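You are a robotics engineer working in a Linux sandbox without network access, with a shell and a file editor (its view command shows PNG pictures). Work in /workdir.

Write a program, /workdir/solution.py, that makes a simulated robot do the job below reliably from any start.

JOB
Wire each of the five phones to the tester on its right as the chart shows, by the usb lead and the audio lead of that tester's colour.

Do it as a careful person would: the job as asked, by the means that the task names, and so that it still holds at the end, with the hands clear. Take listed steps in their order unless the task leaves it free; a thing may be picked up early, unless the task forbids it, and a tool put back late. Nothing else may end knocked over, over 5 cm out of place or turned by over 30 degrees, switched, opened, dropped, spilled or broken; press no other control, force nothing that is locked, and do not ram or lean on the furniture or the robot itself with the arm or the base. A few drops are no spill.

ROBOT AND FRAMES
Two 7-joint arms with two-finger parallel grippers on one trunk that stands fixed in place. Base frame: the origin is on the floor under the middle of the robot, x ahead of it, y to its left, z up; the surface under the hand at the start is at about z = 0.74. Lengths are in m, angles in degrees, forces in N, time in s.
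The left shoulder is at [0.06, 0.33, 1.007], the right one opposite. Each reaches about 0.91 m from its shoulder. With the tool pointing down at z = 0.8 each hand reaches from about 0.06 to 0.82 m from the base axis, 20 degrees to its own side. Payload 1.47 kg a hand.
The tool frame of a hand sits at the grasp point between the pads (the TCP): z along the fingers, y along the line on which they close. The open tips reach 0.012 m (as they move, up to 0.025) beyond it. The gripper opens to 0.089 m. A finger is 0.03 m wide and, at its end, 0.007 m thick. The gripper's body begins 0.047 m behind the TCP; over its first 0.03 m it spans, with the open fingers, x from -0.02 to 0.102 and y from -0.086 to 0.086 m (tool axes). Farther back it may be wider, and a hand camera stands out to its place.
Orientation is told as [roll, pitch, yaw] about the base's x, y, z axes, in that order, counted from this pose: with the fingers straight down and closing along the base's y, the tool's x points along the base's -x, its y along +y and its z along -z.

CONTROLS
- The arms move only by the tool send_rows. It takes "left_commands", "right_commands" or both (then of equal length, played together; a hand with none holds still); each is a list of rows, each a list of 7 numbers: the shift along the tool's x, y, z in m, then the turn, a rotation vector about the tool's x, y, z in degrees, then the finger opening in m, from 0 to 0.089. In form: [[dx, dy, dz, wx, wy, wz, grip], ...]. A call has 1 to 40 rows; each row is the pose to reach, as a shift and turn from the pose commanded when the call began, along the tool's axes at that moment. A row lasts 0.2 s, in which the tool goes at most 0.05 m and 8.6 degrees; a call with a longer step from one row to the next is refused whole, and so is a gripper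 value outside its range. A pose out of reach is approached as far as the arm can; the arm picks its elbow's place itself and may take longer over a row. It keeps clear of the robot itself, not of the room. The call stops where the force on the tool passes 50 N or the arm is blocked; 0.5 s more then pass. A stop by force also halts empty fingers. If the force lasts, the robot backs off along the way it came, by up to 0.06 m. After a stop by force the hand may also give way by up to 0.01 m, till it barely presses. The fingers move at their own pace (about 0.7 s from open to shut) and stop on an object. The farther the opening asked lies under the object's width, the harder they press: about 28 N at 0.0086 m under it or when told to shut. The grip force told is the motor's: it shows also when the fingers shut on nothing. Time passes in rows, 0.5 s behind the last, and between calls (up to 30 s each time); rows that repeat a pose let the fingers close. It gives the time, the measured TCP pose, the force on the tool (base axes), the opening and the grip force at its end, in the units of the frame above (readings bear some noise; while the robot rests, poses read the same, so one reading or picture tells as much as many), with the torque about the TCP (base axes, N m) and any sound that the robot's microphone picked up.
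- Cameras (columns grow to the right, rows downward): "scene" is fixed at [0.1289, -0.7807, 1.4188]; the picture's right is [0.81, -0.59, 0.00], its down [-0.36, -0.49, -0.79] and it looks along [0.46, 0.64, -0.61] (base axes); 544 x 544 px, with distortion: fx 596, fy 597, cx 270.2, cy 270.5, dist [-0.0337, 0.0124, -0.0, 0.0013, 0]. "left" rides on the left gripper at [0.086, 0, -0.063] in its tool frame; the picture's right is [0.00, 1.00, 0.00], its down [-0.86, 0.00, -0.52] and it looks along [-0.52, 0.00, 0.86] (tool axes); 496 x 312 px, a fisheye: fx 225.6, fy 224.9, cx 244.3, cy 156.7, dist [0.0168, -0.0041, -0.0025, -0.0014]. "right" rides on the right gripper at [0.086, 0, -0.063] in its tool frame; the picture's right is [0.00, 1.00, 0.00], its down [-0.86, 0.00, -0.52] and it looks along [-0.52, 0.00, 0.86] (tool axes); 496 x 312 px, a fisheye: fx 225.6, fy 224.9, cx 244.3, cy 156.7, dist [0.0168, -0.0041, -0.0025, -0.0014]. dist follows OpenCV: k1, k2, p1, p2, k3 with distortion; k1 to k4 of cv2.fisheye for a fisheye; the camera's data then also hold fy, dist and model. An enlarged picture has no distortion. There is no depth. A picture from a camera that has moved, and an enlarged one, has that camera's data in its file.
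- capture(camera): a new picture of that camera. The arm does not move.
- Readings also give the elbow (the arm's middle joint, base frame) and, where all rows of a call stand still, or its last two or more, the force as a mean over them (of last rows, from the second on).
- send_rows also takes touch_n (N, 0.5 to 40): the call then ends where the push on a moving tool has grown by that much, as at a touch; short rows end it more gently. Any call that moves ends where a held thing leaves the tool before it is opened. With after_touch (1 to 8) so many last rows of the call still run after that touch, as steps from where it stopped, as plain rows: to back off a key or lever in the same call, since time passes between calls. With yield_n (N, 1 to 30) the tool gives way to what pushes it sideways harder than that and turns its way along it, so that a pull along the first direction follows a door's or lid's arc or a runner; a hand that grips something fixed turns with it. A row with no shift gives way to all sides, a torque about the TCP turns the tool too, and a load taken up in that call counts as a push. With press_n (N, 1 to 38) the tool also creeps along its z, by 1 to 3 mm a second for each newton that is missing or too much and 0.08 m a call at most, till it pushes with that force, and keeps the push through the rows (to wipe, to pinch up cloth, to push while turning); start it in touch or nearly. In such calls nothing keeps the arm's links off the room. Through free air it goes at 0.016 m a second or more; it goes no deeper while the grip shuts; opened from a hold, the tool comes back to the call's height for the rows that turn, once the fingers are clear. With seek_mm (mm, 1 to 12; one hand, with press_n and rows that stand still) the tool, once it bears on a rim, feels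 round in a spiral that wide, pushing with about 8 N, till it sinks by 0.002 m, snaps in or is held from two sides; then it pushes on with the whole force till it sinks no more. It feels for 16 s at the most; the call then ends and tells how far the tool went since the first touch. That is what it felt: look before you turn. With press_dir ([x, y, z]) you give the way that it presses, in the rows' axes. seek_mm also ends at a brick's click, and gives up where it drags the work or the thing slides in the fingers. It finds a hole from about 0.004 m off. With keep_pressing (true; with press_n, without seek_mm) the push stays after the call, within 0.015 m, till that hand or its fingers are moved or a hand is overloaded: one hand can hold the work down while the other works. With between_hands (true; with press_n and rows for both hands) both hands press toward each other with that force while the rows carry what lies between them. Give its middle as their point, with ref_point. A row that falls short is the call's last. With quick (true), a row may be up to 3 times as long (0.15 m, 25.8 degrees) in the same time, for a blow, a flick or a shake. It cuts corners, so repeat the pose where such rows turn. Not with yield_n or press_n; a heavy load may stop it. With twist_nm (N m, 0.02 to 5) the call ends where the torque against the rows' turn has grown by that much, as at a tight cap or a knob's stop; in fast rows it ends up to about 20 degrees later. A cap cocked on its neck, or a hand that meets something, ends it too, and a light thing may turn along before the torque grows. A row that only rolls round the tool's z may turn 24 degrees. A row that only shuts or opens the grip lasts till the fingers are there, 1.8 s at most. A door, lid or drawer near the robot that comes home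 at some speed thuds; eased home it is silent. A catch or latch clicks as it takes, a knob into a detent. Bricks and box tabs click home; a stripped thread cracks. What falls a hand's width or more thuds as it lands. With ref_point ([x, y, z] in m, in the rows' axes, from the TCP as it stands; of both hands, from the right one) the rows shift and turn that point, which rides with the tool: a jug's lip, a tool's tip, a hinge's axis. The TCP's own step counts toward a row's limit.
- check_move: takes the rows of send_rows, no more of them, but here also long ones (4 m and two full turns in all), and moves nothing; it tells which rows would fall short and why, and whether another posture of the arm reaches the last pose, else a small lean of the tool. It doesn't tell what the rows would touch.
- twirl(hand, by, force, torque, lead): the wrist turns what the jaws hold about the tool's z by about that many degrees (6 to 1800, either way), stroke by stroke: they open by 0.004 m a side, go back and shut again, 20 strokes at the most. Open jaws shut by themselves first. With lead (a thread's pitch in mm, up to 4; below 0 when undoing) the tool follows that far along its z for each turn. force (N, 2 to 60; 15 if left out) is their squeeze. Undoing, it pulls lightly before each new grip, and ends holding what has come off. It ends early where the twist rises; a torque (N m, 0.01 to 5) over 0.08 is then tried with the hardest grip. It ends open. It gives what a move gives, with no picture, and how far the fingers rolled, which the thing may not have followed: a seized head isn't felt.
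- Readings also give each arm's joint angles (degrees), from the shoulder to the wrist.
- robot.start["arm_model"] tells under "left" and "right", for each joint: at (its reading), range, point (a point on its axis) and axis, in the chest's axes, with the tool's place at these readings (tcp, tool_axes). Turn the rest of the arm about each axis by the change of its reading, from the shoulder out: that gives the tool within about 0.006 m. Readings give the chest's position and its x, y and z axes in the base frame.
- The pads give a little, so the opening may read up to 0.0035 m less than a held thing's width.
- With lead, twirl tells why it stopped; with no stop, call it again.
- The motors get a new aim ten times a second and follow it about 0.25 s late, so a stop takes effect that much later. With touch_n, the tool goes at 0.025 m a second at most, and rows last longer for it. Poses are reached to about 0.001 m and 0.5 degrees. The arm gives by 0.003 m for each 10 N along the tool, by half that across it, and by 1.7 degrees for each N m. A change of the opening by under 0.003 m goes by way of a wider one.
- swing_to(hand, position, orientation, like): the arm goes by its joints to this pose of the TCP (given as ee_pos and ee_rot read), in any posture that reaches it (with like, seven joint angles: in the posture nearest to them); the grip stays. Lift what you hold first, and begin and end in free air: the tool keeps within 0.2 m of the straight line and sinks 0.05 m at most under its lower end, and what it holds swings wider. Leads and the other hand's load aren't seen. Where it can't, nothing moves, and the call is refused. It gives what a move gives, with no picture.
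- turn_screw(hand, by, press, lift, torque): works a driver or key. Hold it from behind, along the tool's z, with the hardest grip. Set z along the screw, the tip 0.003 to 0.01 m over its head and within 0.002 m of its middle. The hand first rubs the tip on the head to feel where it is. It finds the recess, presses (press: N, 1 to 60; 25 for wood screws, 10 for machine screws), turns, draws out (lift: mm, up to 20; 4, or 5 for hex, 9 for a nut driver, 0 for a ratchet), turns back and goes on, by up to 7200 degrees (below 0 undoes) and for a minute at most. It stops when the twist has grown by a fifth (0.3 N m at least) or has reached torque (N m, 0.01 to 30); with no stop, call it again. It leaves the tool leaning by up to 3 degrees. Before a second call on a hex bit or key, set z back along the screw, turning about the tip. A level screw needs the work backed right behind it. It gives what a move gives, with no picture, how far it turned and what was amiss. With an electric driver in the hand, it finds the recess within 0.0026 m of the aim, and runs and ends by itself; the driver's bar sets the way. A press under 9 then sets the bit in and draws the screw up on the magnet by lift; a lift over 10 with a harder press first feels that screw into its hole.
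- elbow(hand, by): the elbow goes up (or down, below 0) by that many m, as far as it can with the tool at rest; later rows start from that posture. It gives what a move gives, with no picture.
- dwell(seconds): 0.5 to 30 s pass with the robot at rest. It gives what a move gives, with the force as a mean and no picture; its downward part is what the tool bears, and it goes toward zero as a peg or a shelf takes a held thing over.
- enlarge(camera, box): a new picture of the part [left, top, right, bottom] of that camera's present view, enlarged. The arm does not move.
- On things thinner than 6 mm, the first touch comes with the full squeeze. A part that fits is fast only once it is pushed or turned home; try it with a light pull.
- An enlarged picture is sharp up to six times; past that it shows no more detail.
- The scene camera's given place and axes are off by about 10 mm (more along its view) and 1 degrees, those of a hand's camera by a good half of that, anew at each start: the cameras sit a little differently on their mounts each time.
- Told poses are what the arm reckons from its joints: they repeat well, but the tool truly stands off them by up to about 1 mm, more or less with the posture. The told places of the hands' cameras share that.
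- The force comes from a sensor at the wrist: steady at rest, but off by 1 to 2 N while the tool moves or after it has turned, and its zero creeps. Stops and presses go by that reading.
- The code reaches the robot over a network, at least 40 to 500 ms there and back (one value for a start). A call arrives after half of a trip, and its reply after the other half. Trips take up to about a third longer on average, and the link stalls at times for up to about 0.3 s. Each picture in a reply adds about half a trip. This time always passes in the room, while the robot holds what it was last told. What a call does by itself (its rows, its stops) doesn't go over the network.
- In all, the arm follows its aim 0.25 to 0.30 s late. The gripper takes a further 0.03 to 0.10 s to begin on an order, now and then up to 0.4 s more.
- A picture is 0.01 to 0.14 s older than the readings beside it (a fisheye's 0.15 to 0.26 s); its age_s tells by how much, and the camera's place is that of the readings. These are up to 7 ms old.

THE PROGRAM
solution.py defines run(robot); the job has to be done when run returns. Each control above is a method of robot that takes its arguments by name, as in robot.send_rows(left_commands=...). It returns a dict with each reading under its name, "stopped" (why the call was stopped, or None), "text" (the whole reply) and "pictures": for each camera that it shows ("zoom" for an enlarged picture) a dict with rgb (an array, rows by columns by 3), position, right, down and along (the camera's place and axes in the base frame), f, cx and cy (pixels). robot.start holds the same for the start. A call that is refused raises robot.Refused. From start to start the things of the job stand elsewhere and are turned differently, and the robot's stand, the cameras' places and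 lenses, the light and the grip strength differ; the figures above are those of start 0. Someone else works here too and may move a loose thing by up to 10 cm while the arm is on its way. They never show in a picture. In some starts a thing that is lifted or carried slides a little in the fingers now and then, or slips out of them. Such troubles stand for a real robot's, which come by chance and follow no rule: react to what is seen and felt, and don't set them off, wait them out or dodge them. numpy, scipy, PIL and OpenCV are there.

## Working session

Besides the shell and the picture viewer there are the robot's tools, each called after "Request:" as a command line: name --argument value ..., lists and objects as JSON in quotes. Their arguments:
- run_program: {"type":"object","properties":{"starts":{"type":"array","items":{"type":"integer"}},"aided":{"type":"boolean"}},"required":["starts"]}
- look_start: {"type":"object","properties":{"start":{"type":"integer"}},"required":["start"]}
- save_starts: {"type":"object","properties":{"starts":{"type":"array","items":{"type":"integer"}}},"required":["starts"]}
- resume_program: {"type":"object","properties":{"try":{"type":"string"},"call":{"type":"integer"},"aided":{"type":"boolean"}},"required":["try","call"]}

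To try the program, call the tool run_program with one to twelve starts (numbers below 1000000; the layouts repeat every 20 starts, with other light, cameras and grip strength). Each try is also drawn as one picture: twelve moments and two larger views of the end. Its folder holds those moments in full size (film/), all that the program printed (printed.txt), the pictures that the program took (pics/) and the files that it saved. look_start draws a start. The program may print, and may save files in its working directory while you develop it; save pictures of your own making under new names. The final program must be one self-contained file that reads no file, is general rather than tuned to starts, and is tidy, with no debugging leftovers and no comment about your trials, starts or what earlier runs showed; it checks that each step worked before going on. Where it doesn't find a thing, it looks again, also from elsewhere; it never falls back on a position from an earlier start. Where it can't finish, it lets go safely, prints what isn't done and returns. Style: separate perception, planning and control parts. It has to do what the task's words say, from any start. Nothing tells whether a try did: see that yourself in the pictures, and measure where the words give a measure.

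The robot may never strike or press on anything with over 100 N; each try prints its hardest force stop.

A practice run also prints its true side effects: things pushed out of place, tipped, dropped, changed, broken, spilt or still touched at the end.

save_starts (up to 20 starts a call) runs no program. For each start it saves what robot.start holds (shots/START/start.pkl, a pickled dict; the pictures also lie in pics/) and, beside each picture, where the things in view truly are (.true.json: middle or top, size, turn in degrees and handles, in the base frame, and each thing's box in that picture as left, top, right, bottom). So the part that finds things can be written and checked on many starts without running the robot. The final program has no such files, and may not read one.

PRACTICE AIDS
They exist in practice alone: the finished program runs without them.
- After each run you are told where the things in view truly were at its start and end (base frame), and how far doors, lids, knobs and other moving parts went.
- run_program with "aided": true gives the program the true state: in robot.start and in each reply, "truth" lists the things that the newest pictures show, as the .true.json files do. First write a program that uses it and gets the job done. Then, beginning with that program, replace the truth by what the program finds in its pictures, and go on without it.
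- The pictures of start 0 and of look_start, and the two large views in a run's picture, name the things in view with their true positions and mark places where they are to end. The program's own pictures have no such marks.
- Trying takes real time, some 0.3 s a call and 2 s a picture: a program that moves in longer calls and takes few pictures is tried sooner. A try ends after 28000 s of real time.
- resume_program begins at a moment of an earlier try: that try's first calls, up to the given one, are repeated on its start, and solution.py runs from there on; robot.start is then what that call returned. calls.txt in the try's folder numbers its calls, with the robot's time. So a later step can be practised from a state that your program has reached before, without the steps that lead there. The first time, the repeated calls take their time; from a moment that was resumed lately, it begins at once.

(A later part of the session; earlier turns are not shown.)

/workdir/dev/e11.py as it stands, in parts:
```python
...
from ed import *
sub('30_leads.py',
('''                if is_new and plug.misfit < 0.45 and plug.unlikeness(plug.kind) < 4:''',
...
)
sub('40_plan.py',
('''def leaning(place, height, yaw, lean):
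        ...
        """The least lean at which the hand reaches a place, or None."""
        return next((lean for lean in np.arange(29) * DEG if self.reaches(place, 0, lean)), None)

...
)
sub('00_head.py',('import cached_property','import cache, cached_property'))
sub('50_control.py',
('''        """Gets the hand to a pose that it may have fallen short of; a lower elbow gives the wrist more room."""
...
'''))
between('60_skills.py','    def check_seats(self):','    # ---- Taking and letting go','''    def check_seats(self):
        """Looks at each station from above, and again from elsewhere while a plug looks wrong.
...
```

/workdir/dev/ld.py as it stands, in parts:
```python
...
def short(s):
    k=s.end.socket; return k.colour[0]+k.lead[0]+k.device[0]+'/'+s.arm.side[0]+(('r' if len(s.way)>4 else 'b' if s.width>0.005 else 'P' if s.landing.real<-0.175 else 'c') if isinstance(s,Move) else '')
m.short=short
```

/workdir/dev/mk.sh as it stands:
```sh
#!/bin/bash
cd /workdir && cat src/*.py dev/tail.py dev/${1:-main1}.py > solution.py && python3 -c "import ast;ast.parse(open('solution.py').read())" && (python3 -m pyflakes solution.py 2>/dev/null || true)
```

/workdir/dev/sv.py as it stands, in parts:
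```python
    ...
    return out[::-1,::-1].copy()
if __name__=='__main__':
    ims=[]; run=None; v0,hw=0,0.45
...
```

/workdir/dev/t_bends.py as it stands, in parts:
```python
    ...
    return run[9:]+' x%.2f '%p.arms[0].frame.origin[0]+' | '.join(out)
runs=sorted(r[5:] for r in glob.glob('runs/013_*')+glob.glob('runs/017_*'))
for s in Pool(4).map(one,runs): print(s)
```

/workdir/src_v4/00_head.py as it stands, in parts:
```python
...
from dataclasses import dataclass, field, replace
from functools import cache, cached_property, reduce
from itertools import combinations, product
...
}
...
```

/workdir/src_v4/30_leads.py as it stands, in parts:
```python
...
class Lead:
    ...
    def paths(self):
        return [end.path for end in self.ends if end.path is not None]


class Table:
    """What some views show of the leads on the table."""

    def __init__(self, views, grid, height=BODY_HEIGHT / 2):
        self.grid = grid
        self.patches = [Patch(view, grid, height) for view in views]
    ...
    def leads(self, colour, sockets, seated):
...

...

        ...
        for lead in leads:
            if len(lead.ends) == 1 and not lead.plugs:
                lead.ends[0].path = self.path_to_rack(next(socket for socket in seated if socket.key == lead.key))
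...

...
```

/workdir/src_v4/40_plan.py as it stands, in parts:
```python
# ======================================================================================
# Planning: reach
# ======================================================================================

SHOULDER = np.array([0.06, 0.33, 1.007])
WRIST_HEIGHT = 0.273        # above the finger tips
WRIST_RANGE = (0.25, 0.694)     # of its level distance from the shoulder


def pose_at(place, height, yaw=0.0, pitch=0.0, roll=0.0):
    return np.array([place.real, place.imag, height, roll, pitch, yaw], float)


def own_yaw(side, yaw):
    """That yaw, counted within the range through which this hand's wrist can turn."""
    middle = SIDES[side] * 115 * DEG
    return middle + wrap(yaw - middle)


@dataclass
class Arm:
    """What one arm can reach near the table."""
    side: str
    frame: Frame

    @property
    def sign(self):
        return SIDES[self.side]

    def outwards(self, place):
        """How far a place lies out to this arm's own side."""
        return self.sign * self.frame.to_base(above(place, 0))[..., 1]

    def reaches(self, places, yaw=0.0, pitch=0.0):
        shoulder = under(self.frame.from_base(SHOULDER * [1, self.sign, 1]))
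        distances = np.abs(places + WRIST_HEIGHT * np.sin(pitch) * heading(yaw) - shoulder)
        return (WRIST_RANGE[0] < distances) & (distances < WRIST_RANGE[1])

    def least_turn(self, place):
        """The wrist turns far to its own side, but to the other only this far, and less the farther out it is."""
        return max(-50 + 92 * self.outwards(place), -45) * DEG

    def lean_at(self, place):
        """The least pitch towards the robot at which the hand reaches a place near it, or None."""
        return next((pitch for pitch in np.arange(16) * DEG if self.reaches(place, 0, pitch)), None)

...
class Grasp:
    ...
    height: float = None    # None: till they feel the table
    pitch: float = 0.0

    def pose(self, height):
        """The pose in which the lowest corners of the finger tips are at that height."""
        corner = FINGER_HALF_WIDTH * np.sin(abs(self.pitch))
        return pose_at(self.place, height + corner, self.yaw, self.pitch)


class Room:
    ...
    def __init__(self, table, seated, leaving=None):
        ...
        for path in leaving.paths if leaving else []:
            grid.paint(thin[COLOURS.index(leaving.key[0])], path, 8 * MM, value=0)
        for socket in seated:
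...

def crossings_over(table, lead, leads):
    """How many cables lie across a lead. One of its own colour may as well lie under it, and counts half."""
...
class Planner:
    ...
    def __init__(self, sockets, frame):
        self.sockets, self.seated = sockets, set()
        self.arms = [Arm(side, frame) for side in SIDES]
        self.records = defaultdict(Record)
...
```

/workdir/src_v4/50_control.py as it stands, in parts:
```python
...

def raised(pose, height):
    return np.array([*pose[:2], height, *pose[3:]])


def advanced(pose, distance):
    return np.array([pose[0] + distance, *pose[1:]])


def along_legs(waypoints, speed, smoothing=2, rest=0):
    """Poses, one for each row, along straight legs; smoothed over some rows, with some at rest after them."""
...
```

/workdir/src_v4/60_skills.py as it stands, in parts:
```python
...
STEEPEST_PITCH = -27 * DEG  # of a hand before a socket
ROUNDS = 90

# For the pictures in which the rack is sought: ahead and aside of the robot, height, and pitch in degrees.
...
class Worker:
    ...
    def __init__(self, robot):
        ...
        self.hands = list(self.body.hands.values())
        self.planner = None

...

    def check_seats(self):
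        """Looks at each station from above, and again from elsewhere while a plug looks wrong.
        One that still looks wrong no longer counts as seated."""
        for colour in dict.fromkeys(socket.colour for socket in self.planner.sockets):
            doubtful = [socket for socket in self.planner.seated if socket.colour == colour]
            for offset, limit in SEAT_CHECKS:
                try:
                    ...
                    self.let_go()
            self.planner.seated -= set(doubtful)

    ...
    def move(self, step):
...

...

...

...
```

View /workdir/tmp/a.png

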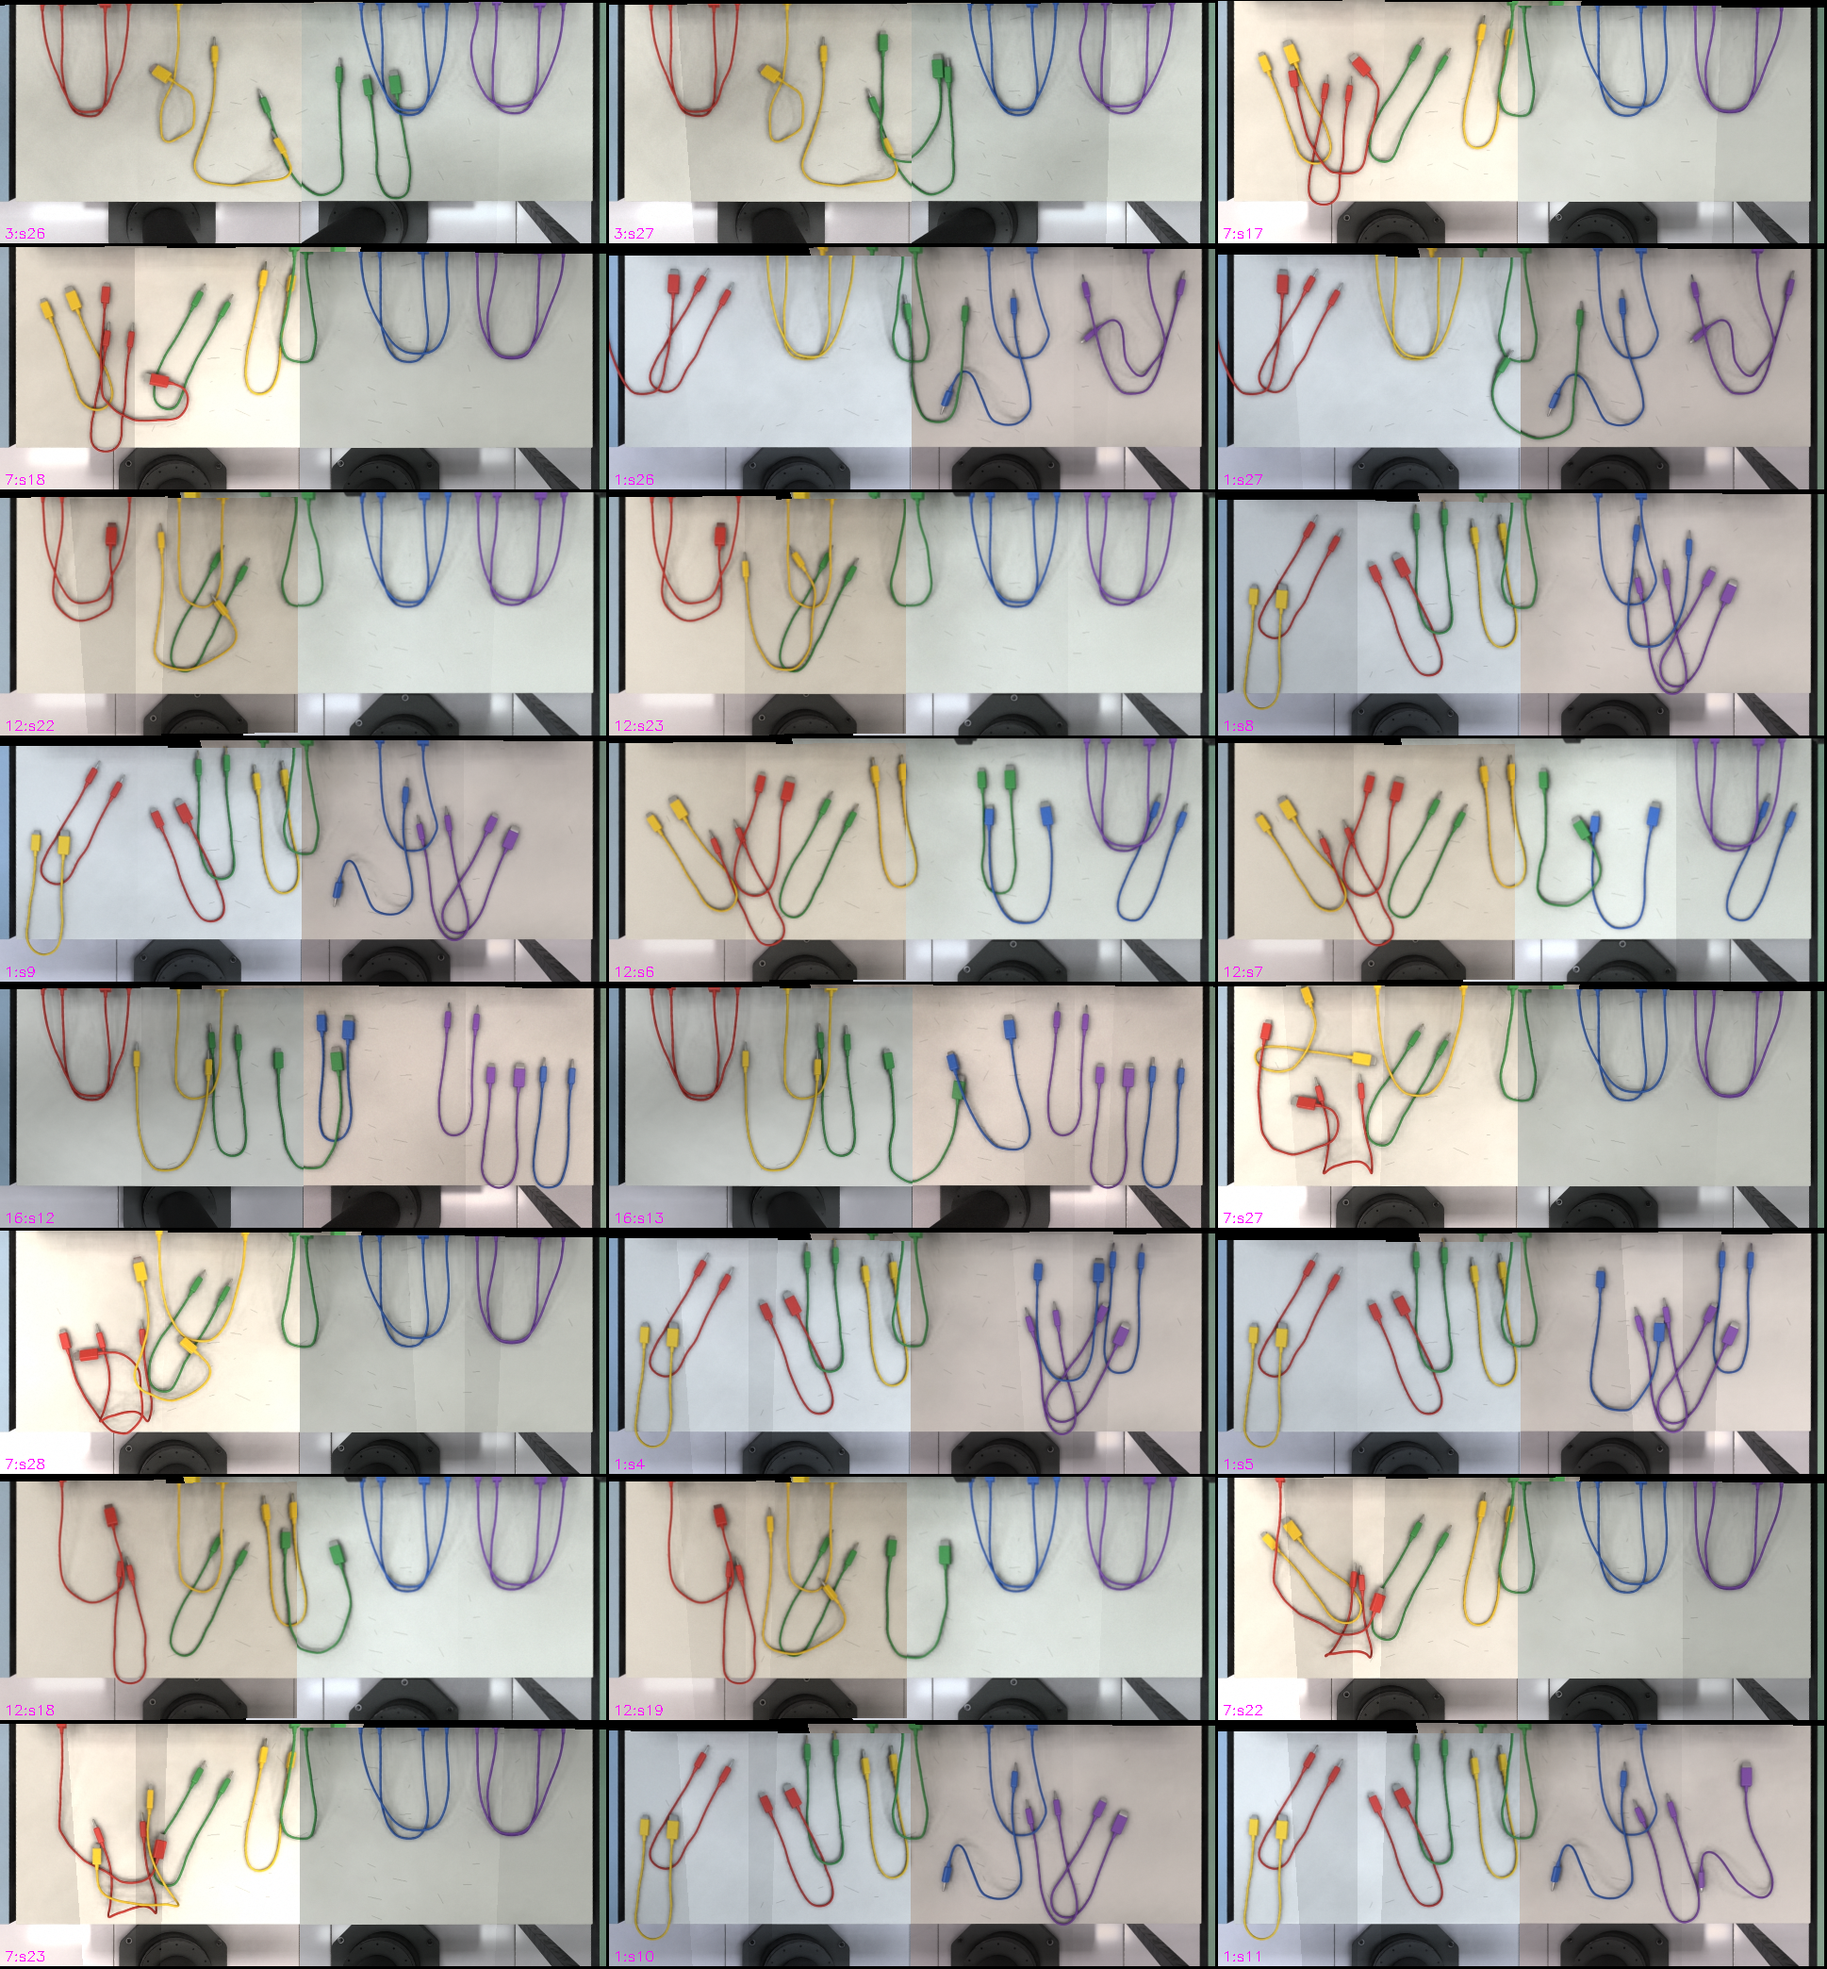

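```bash
cd /workdir && cat > tmp/e.py <<'E'
import sys; sys.path.insert(0,'dev')
from ed import *
sub('30_leads.py',
('''    @property
    def plugs(self):
        return [end.plug for end in self.ends if end.plug]
''','''    @property
    def colour(self):
        return self.ends[0].socket.colour

    @property
    def half_wired(self):
        return len(self.ends) == 1

    @property
    def plugs(self):
        return [end.plug for end in self.ends if end.plug]
'''),
('''        return [end.path for end in self.ends if end.path is not None]
''','''        return [end.path for end in self.ends if end.path is not None]

    @cached_property
    def course(self):
        """Places in small steps all along its cable and its plugs."""
        cables = [np.interp(np.arange(0, len(path) - 1, 0.4), range(len(path)), path) for path in self.paths]
        return np.concatenate([*cables[:1 if self.whole else 2], *(np.linspace(plug.tail, plug.front, 20) for plug in self.plugs)])
'''),
('if len(lead.ends) == 1 and not lead.plugs:','if lead.half_wired and not lead.plugs:'))
sub('40_plan.py',
('''    def reaches(self, places, yaw=0.0, pitch=0.0):
        shoulder = under(self.frame.from_base(SHOULDER * [1, self.sign, 1]))
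        distances = np.abs(places + WRIST_HEIGHT * np.sin(pitch) * heading(yaw) - shoulder)
''','''    def reaches(self, places, yaw=0.0, pitch=0.0, height=0.0):
        shoulder = under(self.frame.from_base(SHOULDER * [1, self.sign, 1]))
        distances = np.hypot(np.abs(places + WRIST_HEIGHT * np.sin(pitch) * heading(yaw) - shoulder), height)
'''),
('# of its level distance from the shoulder','# of its distance from the shoulder'),
('''def own_yaw(side, yaw):''','''def leaning(yaw, lean):
    """The pitch and the roll of a hand at that yaw whose fingers lean towards the robot."""
    return {"pitch": lean * np.cos(yaw), "roll": lean * np.sin(yaw)}


def own_yaw(side, yaw):'''),
('The least pitch towards the robot','The least lean towards the robot'),
('''    pitch: float = 0.0

    def pose(self, height):
        """The pose in which the lowest corners of the finger tips are at that height."""
        corner = FINGER_HALF_WIDTH * np.sin(abs(self.pitch))
        return pose_at(self.place, height + corner, self.yaw, self.pitch)
''','''    pitch: float = 0.0
    roll: float = 0.0

    def pose(self, height):
        """The pose in which the lowest corners of the finger tips are at that height."""
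        corner = FINGER_HALF_WIDTH * np.sin(abs(self.pitch)) + (self.opening / 2 + FINGER_THICKNESS) * np.sin(abs(self.roll))
        return pose_at(self.place, height + corner, self.yaw, self.pitch, self.roll)
'''),
('thin[COLOURS.index(leaving.key[0])]','thin[COLOURS.index(leaving.colour)]'))
between('40_plan.py','def crossings_over',None,'''# ======================================================================================
# Planning: how leads get in each other's way
# ======================================================================================

LOOP_REACH = 0.18           # from the face, of a lead that is plugged in


def intrusion(places, back, front, half_width):
    """From 0 to 1, how far any of the places (last axis) reach into a strip along the first axis."""
    depths = np.minimum(half_width - np.abs(places.imag), np.minimum(places.real - back, front - places.real))
    return np.clip(depths.max(axis=-1) / 0.015, 0, 1)


def covered_places(table, lead):
    """Where cables of other colours lie on a lead."""
    return lead.course[table.cover(lead.colour, lead.course) > 0.5]


def burden(table, lead, other):
    """1 if the other lead lies on this one, less if it may do so unseen or only touches it, else 0."""
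    def touches(places):
        return np.any(np.abs(places[:, None] - other.course) < 5 * MM)

    if other.colour == lead.colour:
        return 0.7 * touches(lead.course)
    return max(touches(covered_places(table, lead)), 0.3 * touches(lead.course))


def sweeping(lead, mouths, other):
    """From 0 to 1, how far the other lead lies where a lead slides to when its plugs go to these mouths."""
    passed = np.concatenate([lead.course, mouths, [mouths.mean() - LOOP_REACH + 0.02]])
    hull = cv2.convexHull(np.float32(above(passed, 0)[:, :2]))
    depth = max(cv2.pointPolygonTest(hull, (place.real, place.imag), True) for place in other.course[::5])
    return np.clip(depth / 0.02 + 0.4, 0, 1)


def covering(lead, mouths, other):
    """The cost of the other lead coming to lie under a lead's loop, once that hangs from these mouths."""
    def share(places):
        half_widths = np.interp(places.real, [-LOOP_REACH, 0], [0.06, np.ptp(mouths.imag) / 2 + 0.026])
        return intrusion(places - mouths.mean(), -LOOP_REACH, 0.05, half_widths)

    plugs = sum(share(np.array([plug.front, plug.tail])) for plug in other.plugs)
    return 2 * plugs if other.colour == lead.colour else 12 * plugs + 6 * share(other.course)


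# ======================================================================================
# Planning: the next step
# ======================================================================================

CARRY_HEIGHT = 0.046        # of the finger tips that carry a plug
DRAG_HEIGHT = 0.012         # of the finger tips that drag a cable
HANG_LENGTH = 0.175         # of a lead that is held by its middle
FLIGHT_HEIGHT = 0.22        # of the finger tips that carry it so
LANDING_GAP = 0.081         # between its plugs, once it is laid down again
LANDING_LENGTH = 0.156      # from the middles of these plugs to the bend
LANDING_PLACES = lattice(np.arange(-0.17, -0.054, 0.005), np.arange(-0.42, 0.421, 0.004))
PARKING_LINES = {-0.215: 0, -0.19: 2}   # for the fronts of plugs that wait behind the loops, with their costs
STEPS_PER_LEAD = 14
FAIR_RISK = 6
URGENCY = 20                # of a lead that is plugged in at one end only
NO_OFFER = np.inf, None


@dataclass
class PlugIn:
    """Take a loose plug to its socket."""
    arm: Arm
    end: End
    refuge: complex = None  # a free place for it, should it not go in

    @property
    def tag(self):
        return self.end.socket, self.arm.side


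@dataclass
class Move:
    """Take a lead by its cable or a plug, and lay it down elsewhere."""
    arm: Arm
    end: End
    grasp: Grasp
    width: float            # of what is taken
    piece: np.ndarray       # of the lead round the grasp, by which it is found again
    landing: complex
    way: list               # of the finger tips, as long as the lead may catch on others
    flight: list = ()       # their further way, with the lead hanging free


@dataclass
class Record:
    """What has been tried with one lead."""
    steps: int = 0
    setbacks: Counter = field(default_factory=Counter)  # in plugging in, since it was last moved
    landings: list = field(default_factory=list)
    failed_grasps: list = field(default_factory=list)

    def weariness(self, grasp):
        """The cost of moving the lead yet again, by that grasp."""
        return 1.5 * len(self.landings) + 5 * nearness(grasp.place, self.failed_grasps)


class Progress:
    """What is done and what was tried."""

    def __init__(self, sockets):
        self.sockets, self.seated, self.records = sockets, set(), defaultdict(Record)

    @property
    def open_sockets(self):
        return [socket for socket in self.sockets if socket not in self.seated]

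    def note(self, step, worked):
        record = self.records[step.end.socket.key]
        record.steps += 1
        if isinstance(step, PlugIn) and worked:
            self.seated.add(step.end.socket)
        elif isinstance(step, PlugIn):
            record.setbacks[step.tag] += 1
        elif worked:
            record.landings.append(step.landing)
            record.setbacks.clear()
        else:
            record.failed_grasps.append(step.grasp.place)


def nearness(places, spots, radius=0.012):
    """About 1 for each of the spots that lies at a place, fading with the distance."""
    return sum(np.exp(-np.abs((places - spot) / radius) ** 2) for spot in spots)


def cheapest(offers):
    return min(offers, key=lambda offer: offer[0], default=NO_OFFER)


class Planner:
    """Picks the next step from a look at the table. Each way to get on is an offer (cost, step),
    whose cost stands for the risk that it fails or leaves things worse than they are."""

    def __init__(self, table, progress, arms):
        self.table, self.progress, self.records, self.arms = table, progress, progress.records, arms
        self.leads = [lead for colour in COLOURS for lead in table.leads(colour, progress.sockets, progress.seated) if lead.paths]
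        self.room = Room(table, progress.seated)
        self.room_without = cache(partial(Room, table, progress.seated))
        self.parking, self.clearing = cache(self.parking), cache(self.clearing)

    def next_step(self):
        """The most promising step, or None."""
        offers = [(cost - URGENCY * lead.half_wired, step) for lead in self.leads if self.may_try(lead)
                  for cost, step in self.offers(lead) if cost < np.inf]
        log('leads', [(l.key[0][0] + l.key[1][0], [e.plug and (cmm(e.plug.middle), round(e.plug.yaw / DEG)) for e in l.ends]) for l in self.leads if self.records[l.key].steps or not l.whole])  #DBG
        log('offers', ' '.join('%s:%.1f' % (getattr(o[1], 'why', '') + short(o[1]), o[0]) for o in sorted(offers, key=lambda o: o[0])[:12]))  #DBG
        step = cheapest(offers)[1]
        if isinstance(step, PlugIn):
            lead = next(lead for lead in self.leads if step.end in lead.ends)
            step.refuge = LANDING_PLACES[np.argmin(self.plug_landings(lead, step.end) + 100 * ~step.arm.reaches(LANDING_PLACES))]
        return step

    def may_try(self, lead):
        return self.records[lead.key].steps < STEPS_PER_LEAD

    def others(self, lead):
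        return [other for other in self.leads if other is not lead]

    def mouths_of(self, lead):
        return 1j * np.array([socket.left for socket in self.progress.sockets if socket.key == lead.key])

    def offers(self, lead):
        """Yields the offers for a lead: to plug it in from where it lies, to carry it to its
        station first, or to lay one of its plugs where it is easier to take."""
        mouths, is_loose = self.mouths_of(lead), not lead.half_wired

        def harms(burdened, swept):
            return {other: burdened * burden(self.table, lead, other)
                    + max(swept * sweeping(lead, mouths, other), is_loose * covering(lead, mouths, other))
                    for other in self.others(lead)}

        direct = cheapest(self.plug_ins(lead))
        yield self.with_way_cleared(direct, harms(10, 6 * is_loose), lead)
        if is_loose:
            yield self.with_way_cleared(cheapest(self.relays(lead, self.landings_at_station(lead))), harms(3, 0), lead)
        if direct[0] > FAIR_RISK:
            yield self.with_way_cleared(cheapest(self.shifts(lead)), harms(10, 6), lead)

    def with_way_cleared(self, offer, harms, *served):
        """Adds to an offer the harm that each other lead does to it, or, if it is less, the cost of
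        getting that lead out of the way of those served; that step then comes first."""
        cost, step = offer
        clearings = []
        for other, harm in harms.items():
            clearing = self.clearing(other, *served) if step and harm > 3 and len(served) < 3 else NO_OFFER
            if clearing[0] < harm:
                clearings.append(clearing)
            cost += min(harm, clearing[0])
        if clearings and len(served) == 1:  #DBG
            first = replace(cheapest(clearings)[1]); first.why = '%s(%.0f)<' % (short(step), offer[0]); return cost, first  #DBG
        return cost, cheapest(clearings)[1] or step

    def clearing(self, lead, *served):
        """The offer to get a lead out of the way of the leads served."""
        if lead.half_wired or not self.may_try(lead):
            return NO_OFFER
        burdens = {other: burden(self.table, lead, other) for other in self.others(lead)}
        ways = [(cheapest(self.relays(lead, self.landings_aside(lead, served))), 3), (self.parking(lead), 8)]
        return cheapest(self.with_way_cleared(offer, {other: weight * share for other, share in burdens.items()}, *served, lead)
                        for offer, weight in ways)

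    # ---- Plugging in

    def plug_ins(self, lead):
        """Yields the offers to plug in an end of a lead from where it lies."""
        for end, arm in product(lead.ends, self.arms):
            hold = end.plug and arm.way_to_hold(end.plug, end.socket)
            cost, grasp = plug_grasp(end.plug, hold[0], self.room) if hold else NO_OFFER
            if grasp is None:
                continue
            step = PlugIn(arm, end)
            cost += (8 * is_covered(self.table, end.plug) + 3.5 * self.records[lead.key].setbacks[step.tag] - 6 * hold[1]
                     + 4 * abs(wrap(hold[0] - end.plug.yaw)) + 5 * max(-arm.outwards(1j * end.socket.left), 0))
            yield cost + sum(self.risk_to_other_end(end, other) for other in lead.ends if other is not end), step

    def risk_to_other_end(self, end, other):
        """The other plug stays where it is and turns away, the more the farther the lead has to go."""
        if other.plug is None:
            return 10
        start, rest = end.plug.middle, other.plug.middle
        way = 1j * end.socket.left - 0.06 - start
        passes_it = ((rest - start) / way).real > 0 and (way.imag > 0) == (rest.imag > start.imag) and abs(way.imag) > 0.02
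        travel = (end.socket.left + other.socket.left - start.imag - rest.imag) / 2
        plugs = [plug.middle for colour in COLOURS for plug in self.table.plugs(colour) if plug not in (end.plug, other.plug)]
        return (min(plug_grasp(other.plug, other.plug.yaw, self.room)[0], 9) / 1.5 + 7 * is_covered(self.table, other.plug)
                + 4 * nearness(rest, plugs, 0.03) + 3 * passes_it + min(np.square(travel / 0.045), 7))

    # ---- The costs of laying things down on each of the LANDING_PLACES

    def landings(self, lead, plug_lefts):
        """For plugs at these offsets from each place."""
        bodies = [LANDING_PLACES[:, None] + lattice(np.arange(-0.024, 0.021, 0.004), [left]) for left in plug_lefts]
        return sum(map(self.room_without(lead).crowding, bodies)) + 3 * nearness(LANDING_PLACES, self.records[lead.key].landings)

    def plug_landings(self, lead, end):
        """For one plug, which should lie before its socket and away from its lead's other plug."""
        others = [plug.middle for plug in lead.plugs if plug is not end.plug]
        return (self.landings(lead, [0]) + np.abs((LANDING_PLACES + 0.08 - 1j * end.socket.left) / 0.09) ** 2
                + 20 * nearness(LANDING_PLACES, others, 0.03))

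    def lead_landings(self, lead, served=()):
        """For a whole lead, which should not lie on other loose ones, and least of all on those served."""
        return self.landings(lead, [LANDING_GAP / 2, -LANDING_GAP / 2]) + sum(
            (20 if other in served else 4) * intrusion(other.course[::6] - LANDING_PLACES[:, None], -0.175, 0.035, 0.06)
            for other in self.others(lead))

    def landings_at_station(self, lead):
        return self.lead_landings(lead) + np.abs((LANDING_PLACES + 0.07 - self.mouths_of(lead).mean()) / 0.05) ** 2

    def landings_aside(self, lead, served):
        """For a lead that has to wait: its bend should be free to take, and no work be left at the stations there."""
        bends = LANDING_PLACES[:, None] - LANDING_LENGTH + lattice([-0.004, 0.004], np.arange(-0.015, 0.016, 0.005))
        home = self.mouths_of(lead).mean()
        costs = (self.lead_landings(lead, served) + 5 * self.room_without(lead).crowding(bends)
                 + np.abs(LANDING_PLACES.imag - home.imag) / 0.15)
        costs += 6 * ~np.any([arm.reaches(bends[:, 0]) & arm.reaches(home - 0.1, height=FLIGHT_HEIGHT) for arm in self.arms], axis=0)
        for colour, middle in {other.colour: self.mouths_of(other).mean() for other in self.leads}.items():
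            cost = 60 if colour == served[0].colour else 3 * (colour != lead.colour)
            costs += cost * intrusion(LANDING_PLACES[:, None] - middle, -1, 1, 0.14)
        return costs

    # ---- Moving a lead

    def relays(self, lead, landings):
        """Yields the offers to lift a lead by its very middle, which frees it from the others, and to lay
        it down on top of them. Lifted elsewhere, it would kink."""
        end = next(end for end in lead.ends if end.path is not None)
        middle = (len(end.path) - 1) / 2 if lead.whole else CABLE_LENGTH / 2 / TRACE_STEP
        plugs = np.mean([plug.middle for plug in lead.plugs])
        lift_off = complex(min(plugs.real, -0.2 if covered_places(self.table, lead).size else -0.08), plugs.imag)
        touch_downs, bends = LANDING_PLACES + HANG_LENGTH - LANDING_LENGTH, LANDING_PLACES - LANDING_LENGTH
        grasps = list(cable_grasps(end.path, range(int(middle) - 1, int(middle) + 3), self.room_without(lead)))
        for arm in (arm for arm in self.arms if arm.reaches(lift_off, height=FLIGHT_HEIGHT)):
            in_reach = arm.reaches(touch_downs, height=FLIGHT_HEIGHT) & arm.reaches(bends - 0.005) & (bends.real > TABLE_FRONT + 0.01)
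            costs = np.where(in_reach, landings / 2 + 10 * np.maximum(-arm.outwards(bends), 0), np.inf)
            best = costs.argmin()
            for cost, index, grasp in grasps:
                piece = end.path[index - 8:index + 9]
                lean = arm.lean_at(grasp.place)
                yaw = arm.sign * (15 * DEG + (arm.sign * grasp.yaw - 15 * DEG) % np.pi)
                opens_ahead = arm.sign * ((piece.mean() - grasp.place) / heading(yaw)).imag < 0
                if lean is None or (lean > 7 * DEG and grasp.place.real > TABLE_FRONT) or not opens_ahead:
                    continue
                grasp = replace(grasp, yaw=yaw, **leaning(yaw, lean))
                yield (2 + cost + abs(index - middle) + 3 * (not lead.whole) + 12 * lean + costs[best]
                       + 10 * max(-arm.outwards(grasp.place), 0) + self.records[lead.key].weariness(grasp),
                       Move(arm, end, grasp, 2 * CABLE_RADIUS, piece, LANDING_PLACES[best],
                            *self.relay_way(grasp, lift_off, touch_downs[best], arm.sign * np.pi / 2)))

    @staticmethod
    def relay_way(grasp, lift_off, touch_down, last_yaw):
        """The way up and the flight of a lead held by its middle: it rises and sinks in arcs round its plugs."""
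        angles = np.linspace(0, np.pi / 2, 7)
        arc = list(zip(np.cos(angles), np.sin(angles)))
        rise = [pose_at(lift_off + (grasp.place - lift_off) * cos, HANG_LENGTH * sin, grasp.yaw, roll=grasp.roll * cos)
                for cos, sin in arc[1:]]
        descent = [pose_at(touch_down - HANG_LENGTH * sin, max(HANG_LENGTH * cos, DRAG_HEIGHT), last_yaw) for cos, sin in arc]
        return [*rise, raised(rise[-1], FLIGHT_HEIGHT)], [raised(descent[0], FLIGHT_HEIGHT), *descent]

    def parking(self, lead):
        """The offer to drag a lead backwards by one leg, till its plugs lie beyond the reach of the loops."""
        return cheapest(offer for end in lead.ends for offer in self.drags(lead, end)) if len(lead.plugs) == 2 else NO_OFFER

    def drags(self, lead, end):
        """A lead that is dragged keeps its shape, and swings round behind the fingers as a trailer does."""
        room, pivot = self.room_without(lead), end.path[24]
        bodies = np.array([plug.at(lattice(np.arange(-0.04, 0.021, 0.005), [-0.005, 0.005])) for plug in lead.plugs])
        fronts = np.array([plug.front for plug in lead.plugs])
        goals = lattice(list(PARKING_LINES), np.arange(-0.1, 0.101, 0.01))
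        shifts = np.minimum(goals.real - fronts.real.max(), -0.01) + 1j * goals.imag
        swings = wrap(np.angle(-shifts) - np.angle(end.plug.middle - pivot)) * (1 - np.exp(-np.abs(shifts) / 0.11))
        shifts += goals.real - (pivot + shifts[:, None] + np.outer(heading(swings), fronts - pivot)).real.max(axis=1)
        costs = np.square(shifts.imag / 0.06) + 2 * np.abs(swings) + [PARKING_LINES[line] for line in goals.real]
        for share, weight in [(0.5, 0.2), (0.75, 0.3), (1, 0.6)]:
            moved = pivot + share * shifts[:, None, None] + heading(share * swings)[:, None, None] * (bodies - pivot)
            costs += weight * room.crowding(moved).sum(axis=1)
        costs += room.crowding(moved.mean(axis=1) - 0.08 * heading(end.plug.yaw + swings)[:, None]) / 3
        costs += 100 * (shifts.real > -0.01)
        for (cost, index, grasp), arm in product(cable_grasps(end.path, range(14, 33), self.room), self.arms):
            targets = pivot + shifts + heading(swings) * (grasp.place - pivot)
            fair = costs + 8 * (arm.outwards(targets) < 0) + 100 * ((arm.outwards(targets) < -0.08) | ~arm.reaches(targets, 0, STEEPEST_LEAN))
            best, yaw = fair.argmin(), wrap(grasp.yaw)
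            flip = max((arm.flip_for(grasp.place, yaw + swing) for swing in (0, swings[best])), key=abs)
            leans = arm.lean_at(grasp.place), arm.lean_at(targets[best])
            if None in leans or (flip and max(leans) > 8 * DEG):
                continue
            first, last = np.cos(flip) * np.array(leans)
            way = [pose_at(grasp.place, DRAG_HEIGHT, yaw + flip, first), pose_at(targets[best], DRAG_HEIGHT, yaw + flip + swings[best], last)]
            yield (7 + cost + np.square((index - 26) / 8) + 8 * sum(leans) + abs(flip) / 3 + fair[best] + self.records[lead.key].weariness(grasp),
                   Move(arm, end, replace(grasp, yaw=yaw + flip, pitch=first), 2 * CABLE_RADIUS,
                        end.path[index - 8:index + 9], fronts.mean() + shifts[best], way))

    def shifts(self, lead):
        """Yields the offers to lay one end down so that it points at the rack. It is held by the plug, or
        else by the cable behind it, and then first drawn out backwards."""
        for end in (end for end in lead.ends if end.path is not None):
            landings = self.plug_landings(lead, end) + 4 * (not lead.half_wired)
            for (cost, grasp, width, to_plug, piece), arm in product(self.grasps_near_plug(end), self.arms):
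                targets = LANDING_PLACES - to_plug
                costs = landings + np.where(arm.reaches(targets), np.abs(targets - grasp.place) / 0.1, np.inf)
                if not arm.reaches(grasp.place):
                    continue
                best, yaw, flip = costs.argmin(), wrap(grasp.yaw), arm.flip_for(grasp.place, grasp.yaw)
                height, drawn = (CARRY_HEIGHT, 0) if width > 2 * CABLE_RADIUS else (DRAG_HEIGHT, 0.03)
                overturn = arm.sign * 20 * DEG * bool(flip)
                way = [pose_at(grasp.place - drawn * heading(yaw), height, yaw + flip), pose_at(targets[best], height, flip + overturn)]
                yield (cost + costs[best] / 2 + 2 * self.records[lead.key].weariness(grasp),
                       Move(arm, end, replace(grasp, yaw=yaw + flip), width, piece, LANDING_PLACES[best], way))

    def grasps_near_plug(self, end):
        """Yields the cost, the grasp, the width of what it takes, its distance from the plug and the piece of lead round it."""
        plug, path = end.plug, end.path
        for cost, index, grasp in cable_grasps(path, range(2, 24), self.room):
            yield 7 + cost + 0.25 * index, grasp, 2 * CABLE_RADIUS, 0.02 + index * TRACE_STEP, path[max(index - 8, 0):index + 9]
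        cost, grasp = plug_grasp(plug, plug.yaw, self.room) if plug and not is_covered(self.table, plug) else NO_OFFER
        if grasp:
            piece = np.append(np.linspace(plug.middle, plug.tail, 5), path[1:6])
            yield 4 + cost, grasp, PLUGS[plug.kind].width, abs(plug.middle - grasp.place), piece


''')
sub('40_plan.py',
('''WRIST_RANGE = (0.25, 0.694)''','''STEEPEST_LEAN = 15 * DEG    # of fingers that reach for a cable near the robot
WRIST_RANGE = (0.25, 0.694)'''),
('for pitch in np.arange(16) * DEG if self.reaches(place, 0, pitch)), None)','for lean in np.linspace(0, STEEPEST_LEAN, 16) if self.reaches(place, 0, lean)), None)'),
('return next((pitch for lean','return next((lean for lean'),
('''def own_yaw(side, yaw):''','''def raised(pose, height):
    return np.array([*pose[:2], height, *pose[3:]])


def advanced(pose, distance):
    return np.array([pose[0] + distance, *pose[1:]])


def own_yaw(side, yaw):'''))
between('50_control.py','def raised(','def along_legs','')
sub('00_head.py',('cached_property, reduce','cached_property, partial, reduce'))
s=open('src/60_skills.py').read()
s=s.replace('self.planner.arms','self.arms').replace('self.planner.next_step(self.survey(vain_looks))','Planner(self.survey(vain_looks), self.progress, self.arms).next_step()').replace('self.planner','self.progress').replace('worker.planner','worker.progress')
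open('src/60_skills.py','w').write(s)
sub('60_skills.py',
('        self.progress = None\n','        self.progress = self.arms = None\n'),
('''            self.progress = Planner(sockets, fitted["left"][0])
''','''            self.progress, self.arms = Progress(sockets), [Arm(side, fitted["left"][0]) for side in SIDES]
'''),
('''    def check_seats(self):
        """Looks at each station from above, and again from elsewhere while a plug looks wrong.
        One that still looks wrong no longer counts as seated."""
        for colour in dict.fromkeys(socket.colour for socket in self.progress.sockets):
            doubtful = [socket for socket in self.progress.seated if socket.colour == colour]
''','''    def check_seats(self, sockets):
        """Looks at these sockets from above, and again from elsewhere while one looks wrong;
        gives those in which a plug is seated."""
        seated = set(sockets)
        for colour in dict.fromkeys(socket.colour for socket in sockets):
            doubtful = [socket for socket in sockets if socket.colour == colour]
'''),
('''            self.progress.seated -= set(doubtful)
''','''            seated -= set(doubtful)
        return seated
'''),
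('''        self.carry(hand, *step.way)
''','''        self.carry(hand, *step.way)
        if step.flight and not hand.go(*step.flight, speed=0.14, smoothing=SWING_ROWS):
            raise Setback("the lead has slipped")
'''),
('''        if home is None or not self.push_home(hand, socket, home):
            hand.go(advanced(hand.pose, ready[0] - hand.pose[0]), speed=0.04)
            self.carry(hand, raised(hand.pose, CARRY_HEIGHT), pose_at(step.refuge - GRASP_BACK / 3, CARRY_HEIGHT, 0, hand.pose[4]))
            raise Setback("the plug did not go in")
        self.release(hand)
''','''        snapped = home is not None and self.push_home(hand, socket, home)
        if not snapped and hand.width > 6 * MM:
            hand.go(advanced(hand.pose, ready[0] - hand.pose[0]), speed=0.04)
            self.carry(hand, raised(hand.pose, CARRY_HEIGHT), pose_at(step.refuge - GRASP_BACK / 3, CARRY_HEIGHT, 0, hand.pose[4]))
            raise Setback("the plug did not go in")
        self.release(hand)
        if not snapped and not self.check_seats([socket]):
            raise Setback("the plug has slipped")
'''),
('''                seated = len(self.progress.seated)
                self.check_seats()
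                if len(self.progress.seated) == seated:
                    break
''','''                believed, self.progress.seated = self.progress.seated, self.check_seats(self.progress.sockets)
                if self.progress.seated == believed or not self.progress.open_sockets:
                    break
                vain_looks = 0
'''),
('ROUNDS = 90\n','SWING_ROWS = 4              # in which a hanging lead swings to and fro\nROUNDS = 90\n'))
for f in('dev/tail.py','dev/ld.py'):
    s=open(f).read().replace("'r' if len(s.way)>4","'r' if s.flight"); open(f,'w').write(s)
E
python3 tmp/e.py && cat > dev/t_plan.py <<'E'
import sys; sys.path.insert(0,'dev')
from ld import *
import time
def setup_for(run):
    rack,shots,f=lp(sorted(glob.glob(f'runs/{run}/cal*.pkl'))[-1]); return Progress(sockets_of(['red','yellow','green','blue','purple'])),[Arm(s,f['left'][0]) for s in SIDES]
def table_of(run,n):
    views,seated,hw=lp(f'runs/{run}/survey{int(n):02d}.pkl'); return Table(views,Grid(complex(-0.41,-hw),complex(-0.004,hw),0.8*MM)),set(seated)
def planner_at(run,n):
    p,arms=setup_for(run); table,p.seated=table_of(run,n); return Planner(table,p,arms)
def one(a):
    out=[]; m.log=lambda *x: out.append(' '.join(map(str,x))) if x[0]=='offers' else 0
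    t=time.process_time(); p=planner_at(*a); t1=time.process_time(); s=p.next_step()
    return '%s:%s %.0f+%.0fs %s %s'%(a[0][9:],a[1],t1-t,time.process_time()-t1,cmm(s.landing) if isinstance(s,Move) else '',out[0][7:230])
if __name__=='__main__':
    from multiprocessing import Pool
    jobs=[]
    for n in sys.argv[1:]:
        if ':' in n: run=n.replace(':','_start'); continue
        if n=='all': jobs+=[(r[5:],1) for r in sorted(glob.glob('runs/013_*')+glob.glob('runs/017_*'))]; continue
        jobs.append((run,n))
    for s in Pool(2).imap(one,jobs): print(s)
E
python3 dev/t_plan.py all
```

```text
20:1 2+5s (-207.8,273.0) rap/lr(2)<yut/lP:15.3 rup/lr(4)<yut/lP:18.2 put/r(2)<bat/rP:18.3 rap/l(6)<yut/lP:18.7 pup/rr(5)<bat/rP:21.2 pap/rr(5)<bat/rP:23.3 gup/rr(5)<yap/lr:26.2 pat/r(5)<bat/rP:27.1 gup/lb(7)<yap/lr:28.1 gup/r(7)<yap/lr:28.4 yap/lr(
21:1 2+5s (-130.0,40.0) rat/l(0)<yup/lr:7.7 rap/lr(10)<yup/lr:17.7 rup/lr(5)<yup/lr:19.5 gup/rr(6)<yap/lP:20.6 gup/rb(7)<yap/lP:25.4 gup/r(7)<yap/lP:25.5 put/r(3)<bap/rr:27.9 gap/lb(7)<yap/lP:28.1 gat/r(7)<yap/lP:28.5 pup/rr(15)<bap/rr:28.7 bup/rr
23:1 2+6s  put/r:6.2 pup/rr:9.0 rat/l(1)<yut/lP:10.7 rap/lr(4)<yut/lP:12.9 rup/lr(5)<yut/lP:16.1 yat/lb(7)<rup/lr:20.9 yap/l(7)<rup/lr:21.5 rup/lb(7)<yut/lP:21.8 yap/rr(9)<rup/lr:22.7 rup/l(8)<yut/lP:23.0 gap/rr(5)<yap/rP:23.7 yup/lr(
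25:1 2+6s (-215.3,-363.9) pup/rr(4)<bat/rP:13.1 rap/lr(6)<yut/lP:14.6 rup/lr(5)<yut/lP:15.9 rat/l(2)<yut/lP:18.0 put/r(2)<bat/rP:20.0 pap/rr(13)<bat/rP:25.8 pat/r(6)<bat/rP:26.3 pap/rb(7)<bat/rP:26.5 rut/lb(8)<yut/lP:28.3 rup/l(10)<yut/lP:30.2 yup/l
27:1 2+5s (-130.0,52.0) pup/rr(4)<bap/rr:15.2 put/rb(7)<bap/rr:17.6 rat/l(2)<yup/lP:18.7 pap/rr(5)<bap/rr:19.3 bup/rr(4)<gup/rr:20.1 gup/rr(6)<yat/rP:20.6 gup/r(6)<yat/rP:21.2 gut/rb(7)<yat/rP:21.4 pat/r(5)<bap/rr:21.9 but/rb(7)<gup/rr:22.4 but/r(
31:1 3+5s (-130.0,84.0) rat/l(0)<yup/lr:9.1 pup/r(2)<bap/rr:12.7 rap/lr(4)<yup/lr:13.6 pap/rr(5)<bap/rr:20.4 but/r(4)<gup/rr:20.9 rup/lr(7)<yup/lr:21.3 pat/r(6)<bap/rr:23.0 bap/rr(11)<gup/rr:30.0 gup/rr(6)<yat/lP:30.6 bup/rr(14)<gup/rr:30.9 rup/lb
32:1 3+5s (-120.0,-132.0) pup/rr(5)<bap/rr:12.7 rap/lr(4)<yup/lr:19.0 gat/r(6)<bup/rr:19.2 gap/lb(7)<bup/rr:19.6 pat/r(5)<bap/rr:19.9 gup/rr(6)<but/rP:20.1 put/r(3)<bap/rr:21.0 gut/rb(7)<but/rP:21.1 gup/l(8)<but/rP:22.5 pap/rr(15)<bap/rr:25.8 gap/lr
36:1 3+5s (-217.4,-367.7) put/r(0)<bat/rP:9.7 rap/l(1)<yup/lr:9.9 rap/lr(6)<yup/lr:15.4 pap/rr(4)<bat/rP:17.6 pat/r(3)<bat/rP:18.5 rup/lr(5)<yup/lr:20.9 but/r(6)<gut/rP:22.9 rup/lb(7)<yup/lr:24.8 bup/rr(7)<gut/rP:24.8 rup/l(7)<yup/lr:25.3 gup/rr(5)<
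42:1 2+4s (-130.0,132.0) rap/l(2)<yup/lr:7.8 pup/rr(4)<bap/rr:10.7 rap/lr(5)<yup/lr:10.8 rup/lr(5)<yup/lr:12.6 pap/rr(5)<bap/rr:13.0 put/r(4)<bap/rr:13.0 pat/r(3)<bap/rr:14.6 bup/rr(5)<gut/rP:14.6 rup/l(6)<yup/lr:17.8 gat/r(2)<bup/rr:20.1 yup/lr(5)
44:1 2+6s (-130.0,-160.0) put/r(1)<bap/rr:9.1 pap/rr(7)<bap/rr:18.9 gup/rr(5)<yap/lr:19.1 rup/lr(5)<yup/lr:20.1 bup/rr(6)<gup/rP:20.6 pat/rb(7)<bap/rr:20.7 gut/rb(7)<yap/lr:20.8 pup/rr(13)<bap/rr:21.1 bup/lb(7)<gup/rP:21.4 pat/r(7)<bap/rr:21.4 but/r
46:1 2+4s (-60.0,172.0) rap/l(0)<yup/lr:8.9 put/r(1)<bap/rP:9.3 pup/rr(3)<bap/rP:11.2 yup/lr(4)<rup/lP:12.5 rap/lr(5)<yup/lr:13.3 pap/rr(6)<bap/rP:18.1 rup/lr(4)<yup/lr:20.6 pap/rb(7)<bap/rP:21.4 pat/r(7)<bap/rP:21.8 yup/lb(7)<rup/lP:23.3 rup/l(5)
48:1 2+5s (-217.1,-362.2) pup/r(1)<bat/rP:7.7 rat/l(0)<yup/lr:10.7 pup/rr(5)<bat/rP:11.7 pap/rr(5)<bat/rP:16.6 rup/lr(4)<yup/lr:18.1 pat/rb(7)<bat/rP:21.0 yup/lr(7)<gap/lP:22.3 pat/r(8)<bat/rP:22.6 yap/lr(5)<gap/lP:22.9 rup/lb(7)<yup/lr:23.2 bap/rr(
49:1 2+6s (-224.7,342.5) rap/lr(4)<yut/lP:15.1 put/r(1)<bat/rP:17.9 pup/rr(6)<bat/rP:23.3 rup/lr(14)<yut/lP:24.6 rup/lb(7)<yut/lP:28.2 rap/lb(7)<yut/lP:28.6 rup/l(7)<yut/lP:28.9 rap/l(8)<yut/lP:30.0 gat/r(6)<bup/lr:30.1 gap/lb(7)<bup/lr:30.8 pap/rr
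50:1 2+5s (-219.3,-386.1) pup/r(0)<bap/rP:8.0 pup/rr(3)<bap/rP:10.4 pap/rr(6)<bap/rP:17.4 rup/lr(6)<yut/lP:17.9 rap/l(2)<yut/lP:18.8 pat/r(6)<bap/rP:19.9 pap/rb(6)<bap/rP:20.2 rap/lr(12)<yut/lP:21.4 gut/rb(7)<yat/lP:24.1 gup/r(7)<yat/lP:24.3 gap/lr(
53:1 2+5s (-215.4,353.3) rat/l(2)<yut/lP:8.9 rap/lr(5)<yut/lP:12.4 rup/lr(6)<yut/lP:15.1 pup/rr(5)<bap/rr:16.0 pap/rr(7)<bap/rr:18.2 yap/lr(5)<rup/lr:18.3 rup/l(7)<yut/lP:19.7 rut/lb(7)<yut/lP:20.0 yat/lb(7)<rup/lr:20.3 yap/l(7)<rup/lr:20.6 yup/lr(
54:1 2+6s (-115.0,-164.0) pup/r(0)<bap/rr:7.8 rap/lr(4)<yut/lP:13.3 rup/lr(5)<yut/lP:16.5 rat/l(2)<yut/lP:17.7 pap/rr(5)<bap/rr:19.4 yap/rr(5)<rup/lr:19.6 gup/rr(5)<bup/rr:20.4 yat/rb(7)<rup/lr:21.2 bap/rr(5)<pat/rP:21.4 gap/rr(6)<bup/rr:21.4 bup/rr
55:1 3+6s (-130.0,-164.0) pup/r(0)<bap/rr:7.3 rap/l(0)<yup/lP:7.8 pup/rr(5)<bap/rr:11.6 rap/lr(5)<yup/lP:12.8 pap/rr(5)<bap/rr:16.1 rup/lr(5)<yup/lP:16.8 pat/r(6)<bap/rr:18.7 pap/rb(7)<bap/rr:19.3 bup/rr(5)<gut/rP:19.7 bap/rr(6)<gut/rP:20.8 rup/lb(7
57:1 4+6s (-217.5,-113.8) but/r(0)<gup/rP:7.5 rup/lr(6)<yut/lP:17.3 pup/rr(5)<bap/rP:17.8 bup/rr(13)<gup/rP:20.4 gut/lb(7)<yap/rP:20.5 gap/lb(7)<yap/rP:20.5 gap/lr(7)<yap/rP:20.7 rap/l(4)<yut/lP:21.5 gup/rr(8)<yap/rP:21.9 gat/r(8)<yap/rP:22.0 bap/rr
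58:1 3+5s (-130.0,-4.0) rat/l(0)<yup/lr:12.7 rap/lr(6)<yup/lr:18.4 rup/lr(4)<yup/lr:20.4 but/r(5)<gut/rP:20.9 gat/r(6)<yat/rP:21.2 bup/rr(5)<gut/rP:21.2 gup/rr(6)<yat/rP:21.3 gap/lb(7)<yat/rP:21.8 gup/lb(7)<yat/rP:21.8 yap/lr(6)<gap/lP:22.1 gap/lr
59:1 3+5s (-125.0,108.0) rat/l(0)<yup/lr:6.2 put/r(1)<bap/rr:7.5 rap/lr(4)<yup/lr:10.3 pup/rr(4)<bap/rr:10.7 gap/lr(4)<yap/rP:11.3 gap/lb(7)<yap/rP:13.7 gat/r(7)<yap/rP:14.4 pap/rr(6)<bap/rr:14.4 rup/lr(6)<yup/lr:14.5 yup/lr(5)<gap/lr:17.0 gup/rr(8
```

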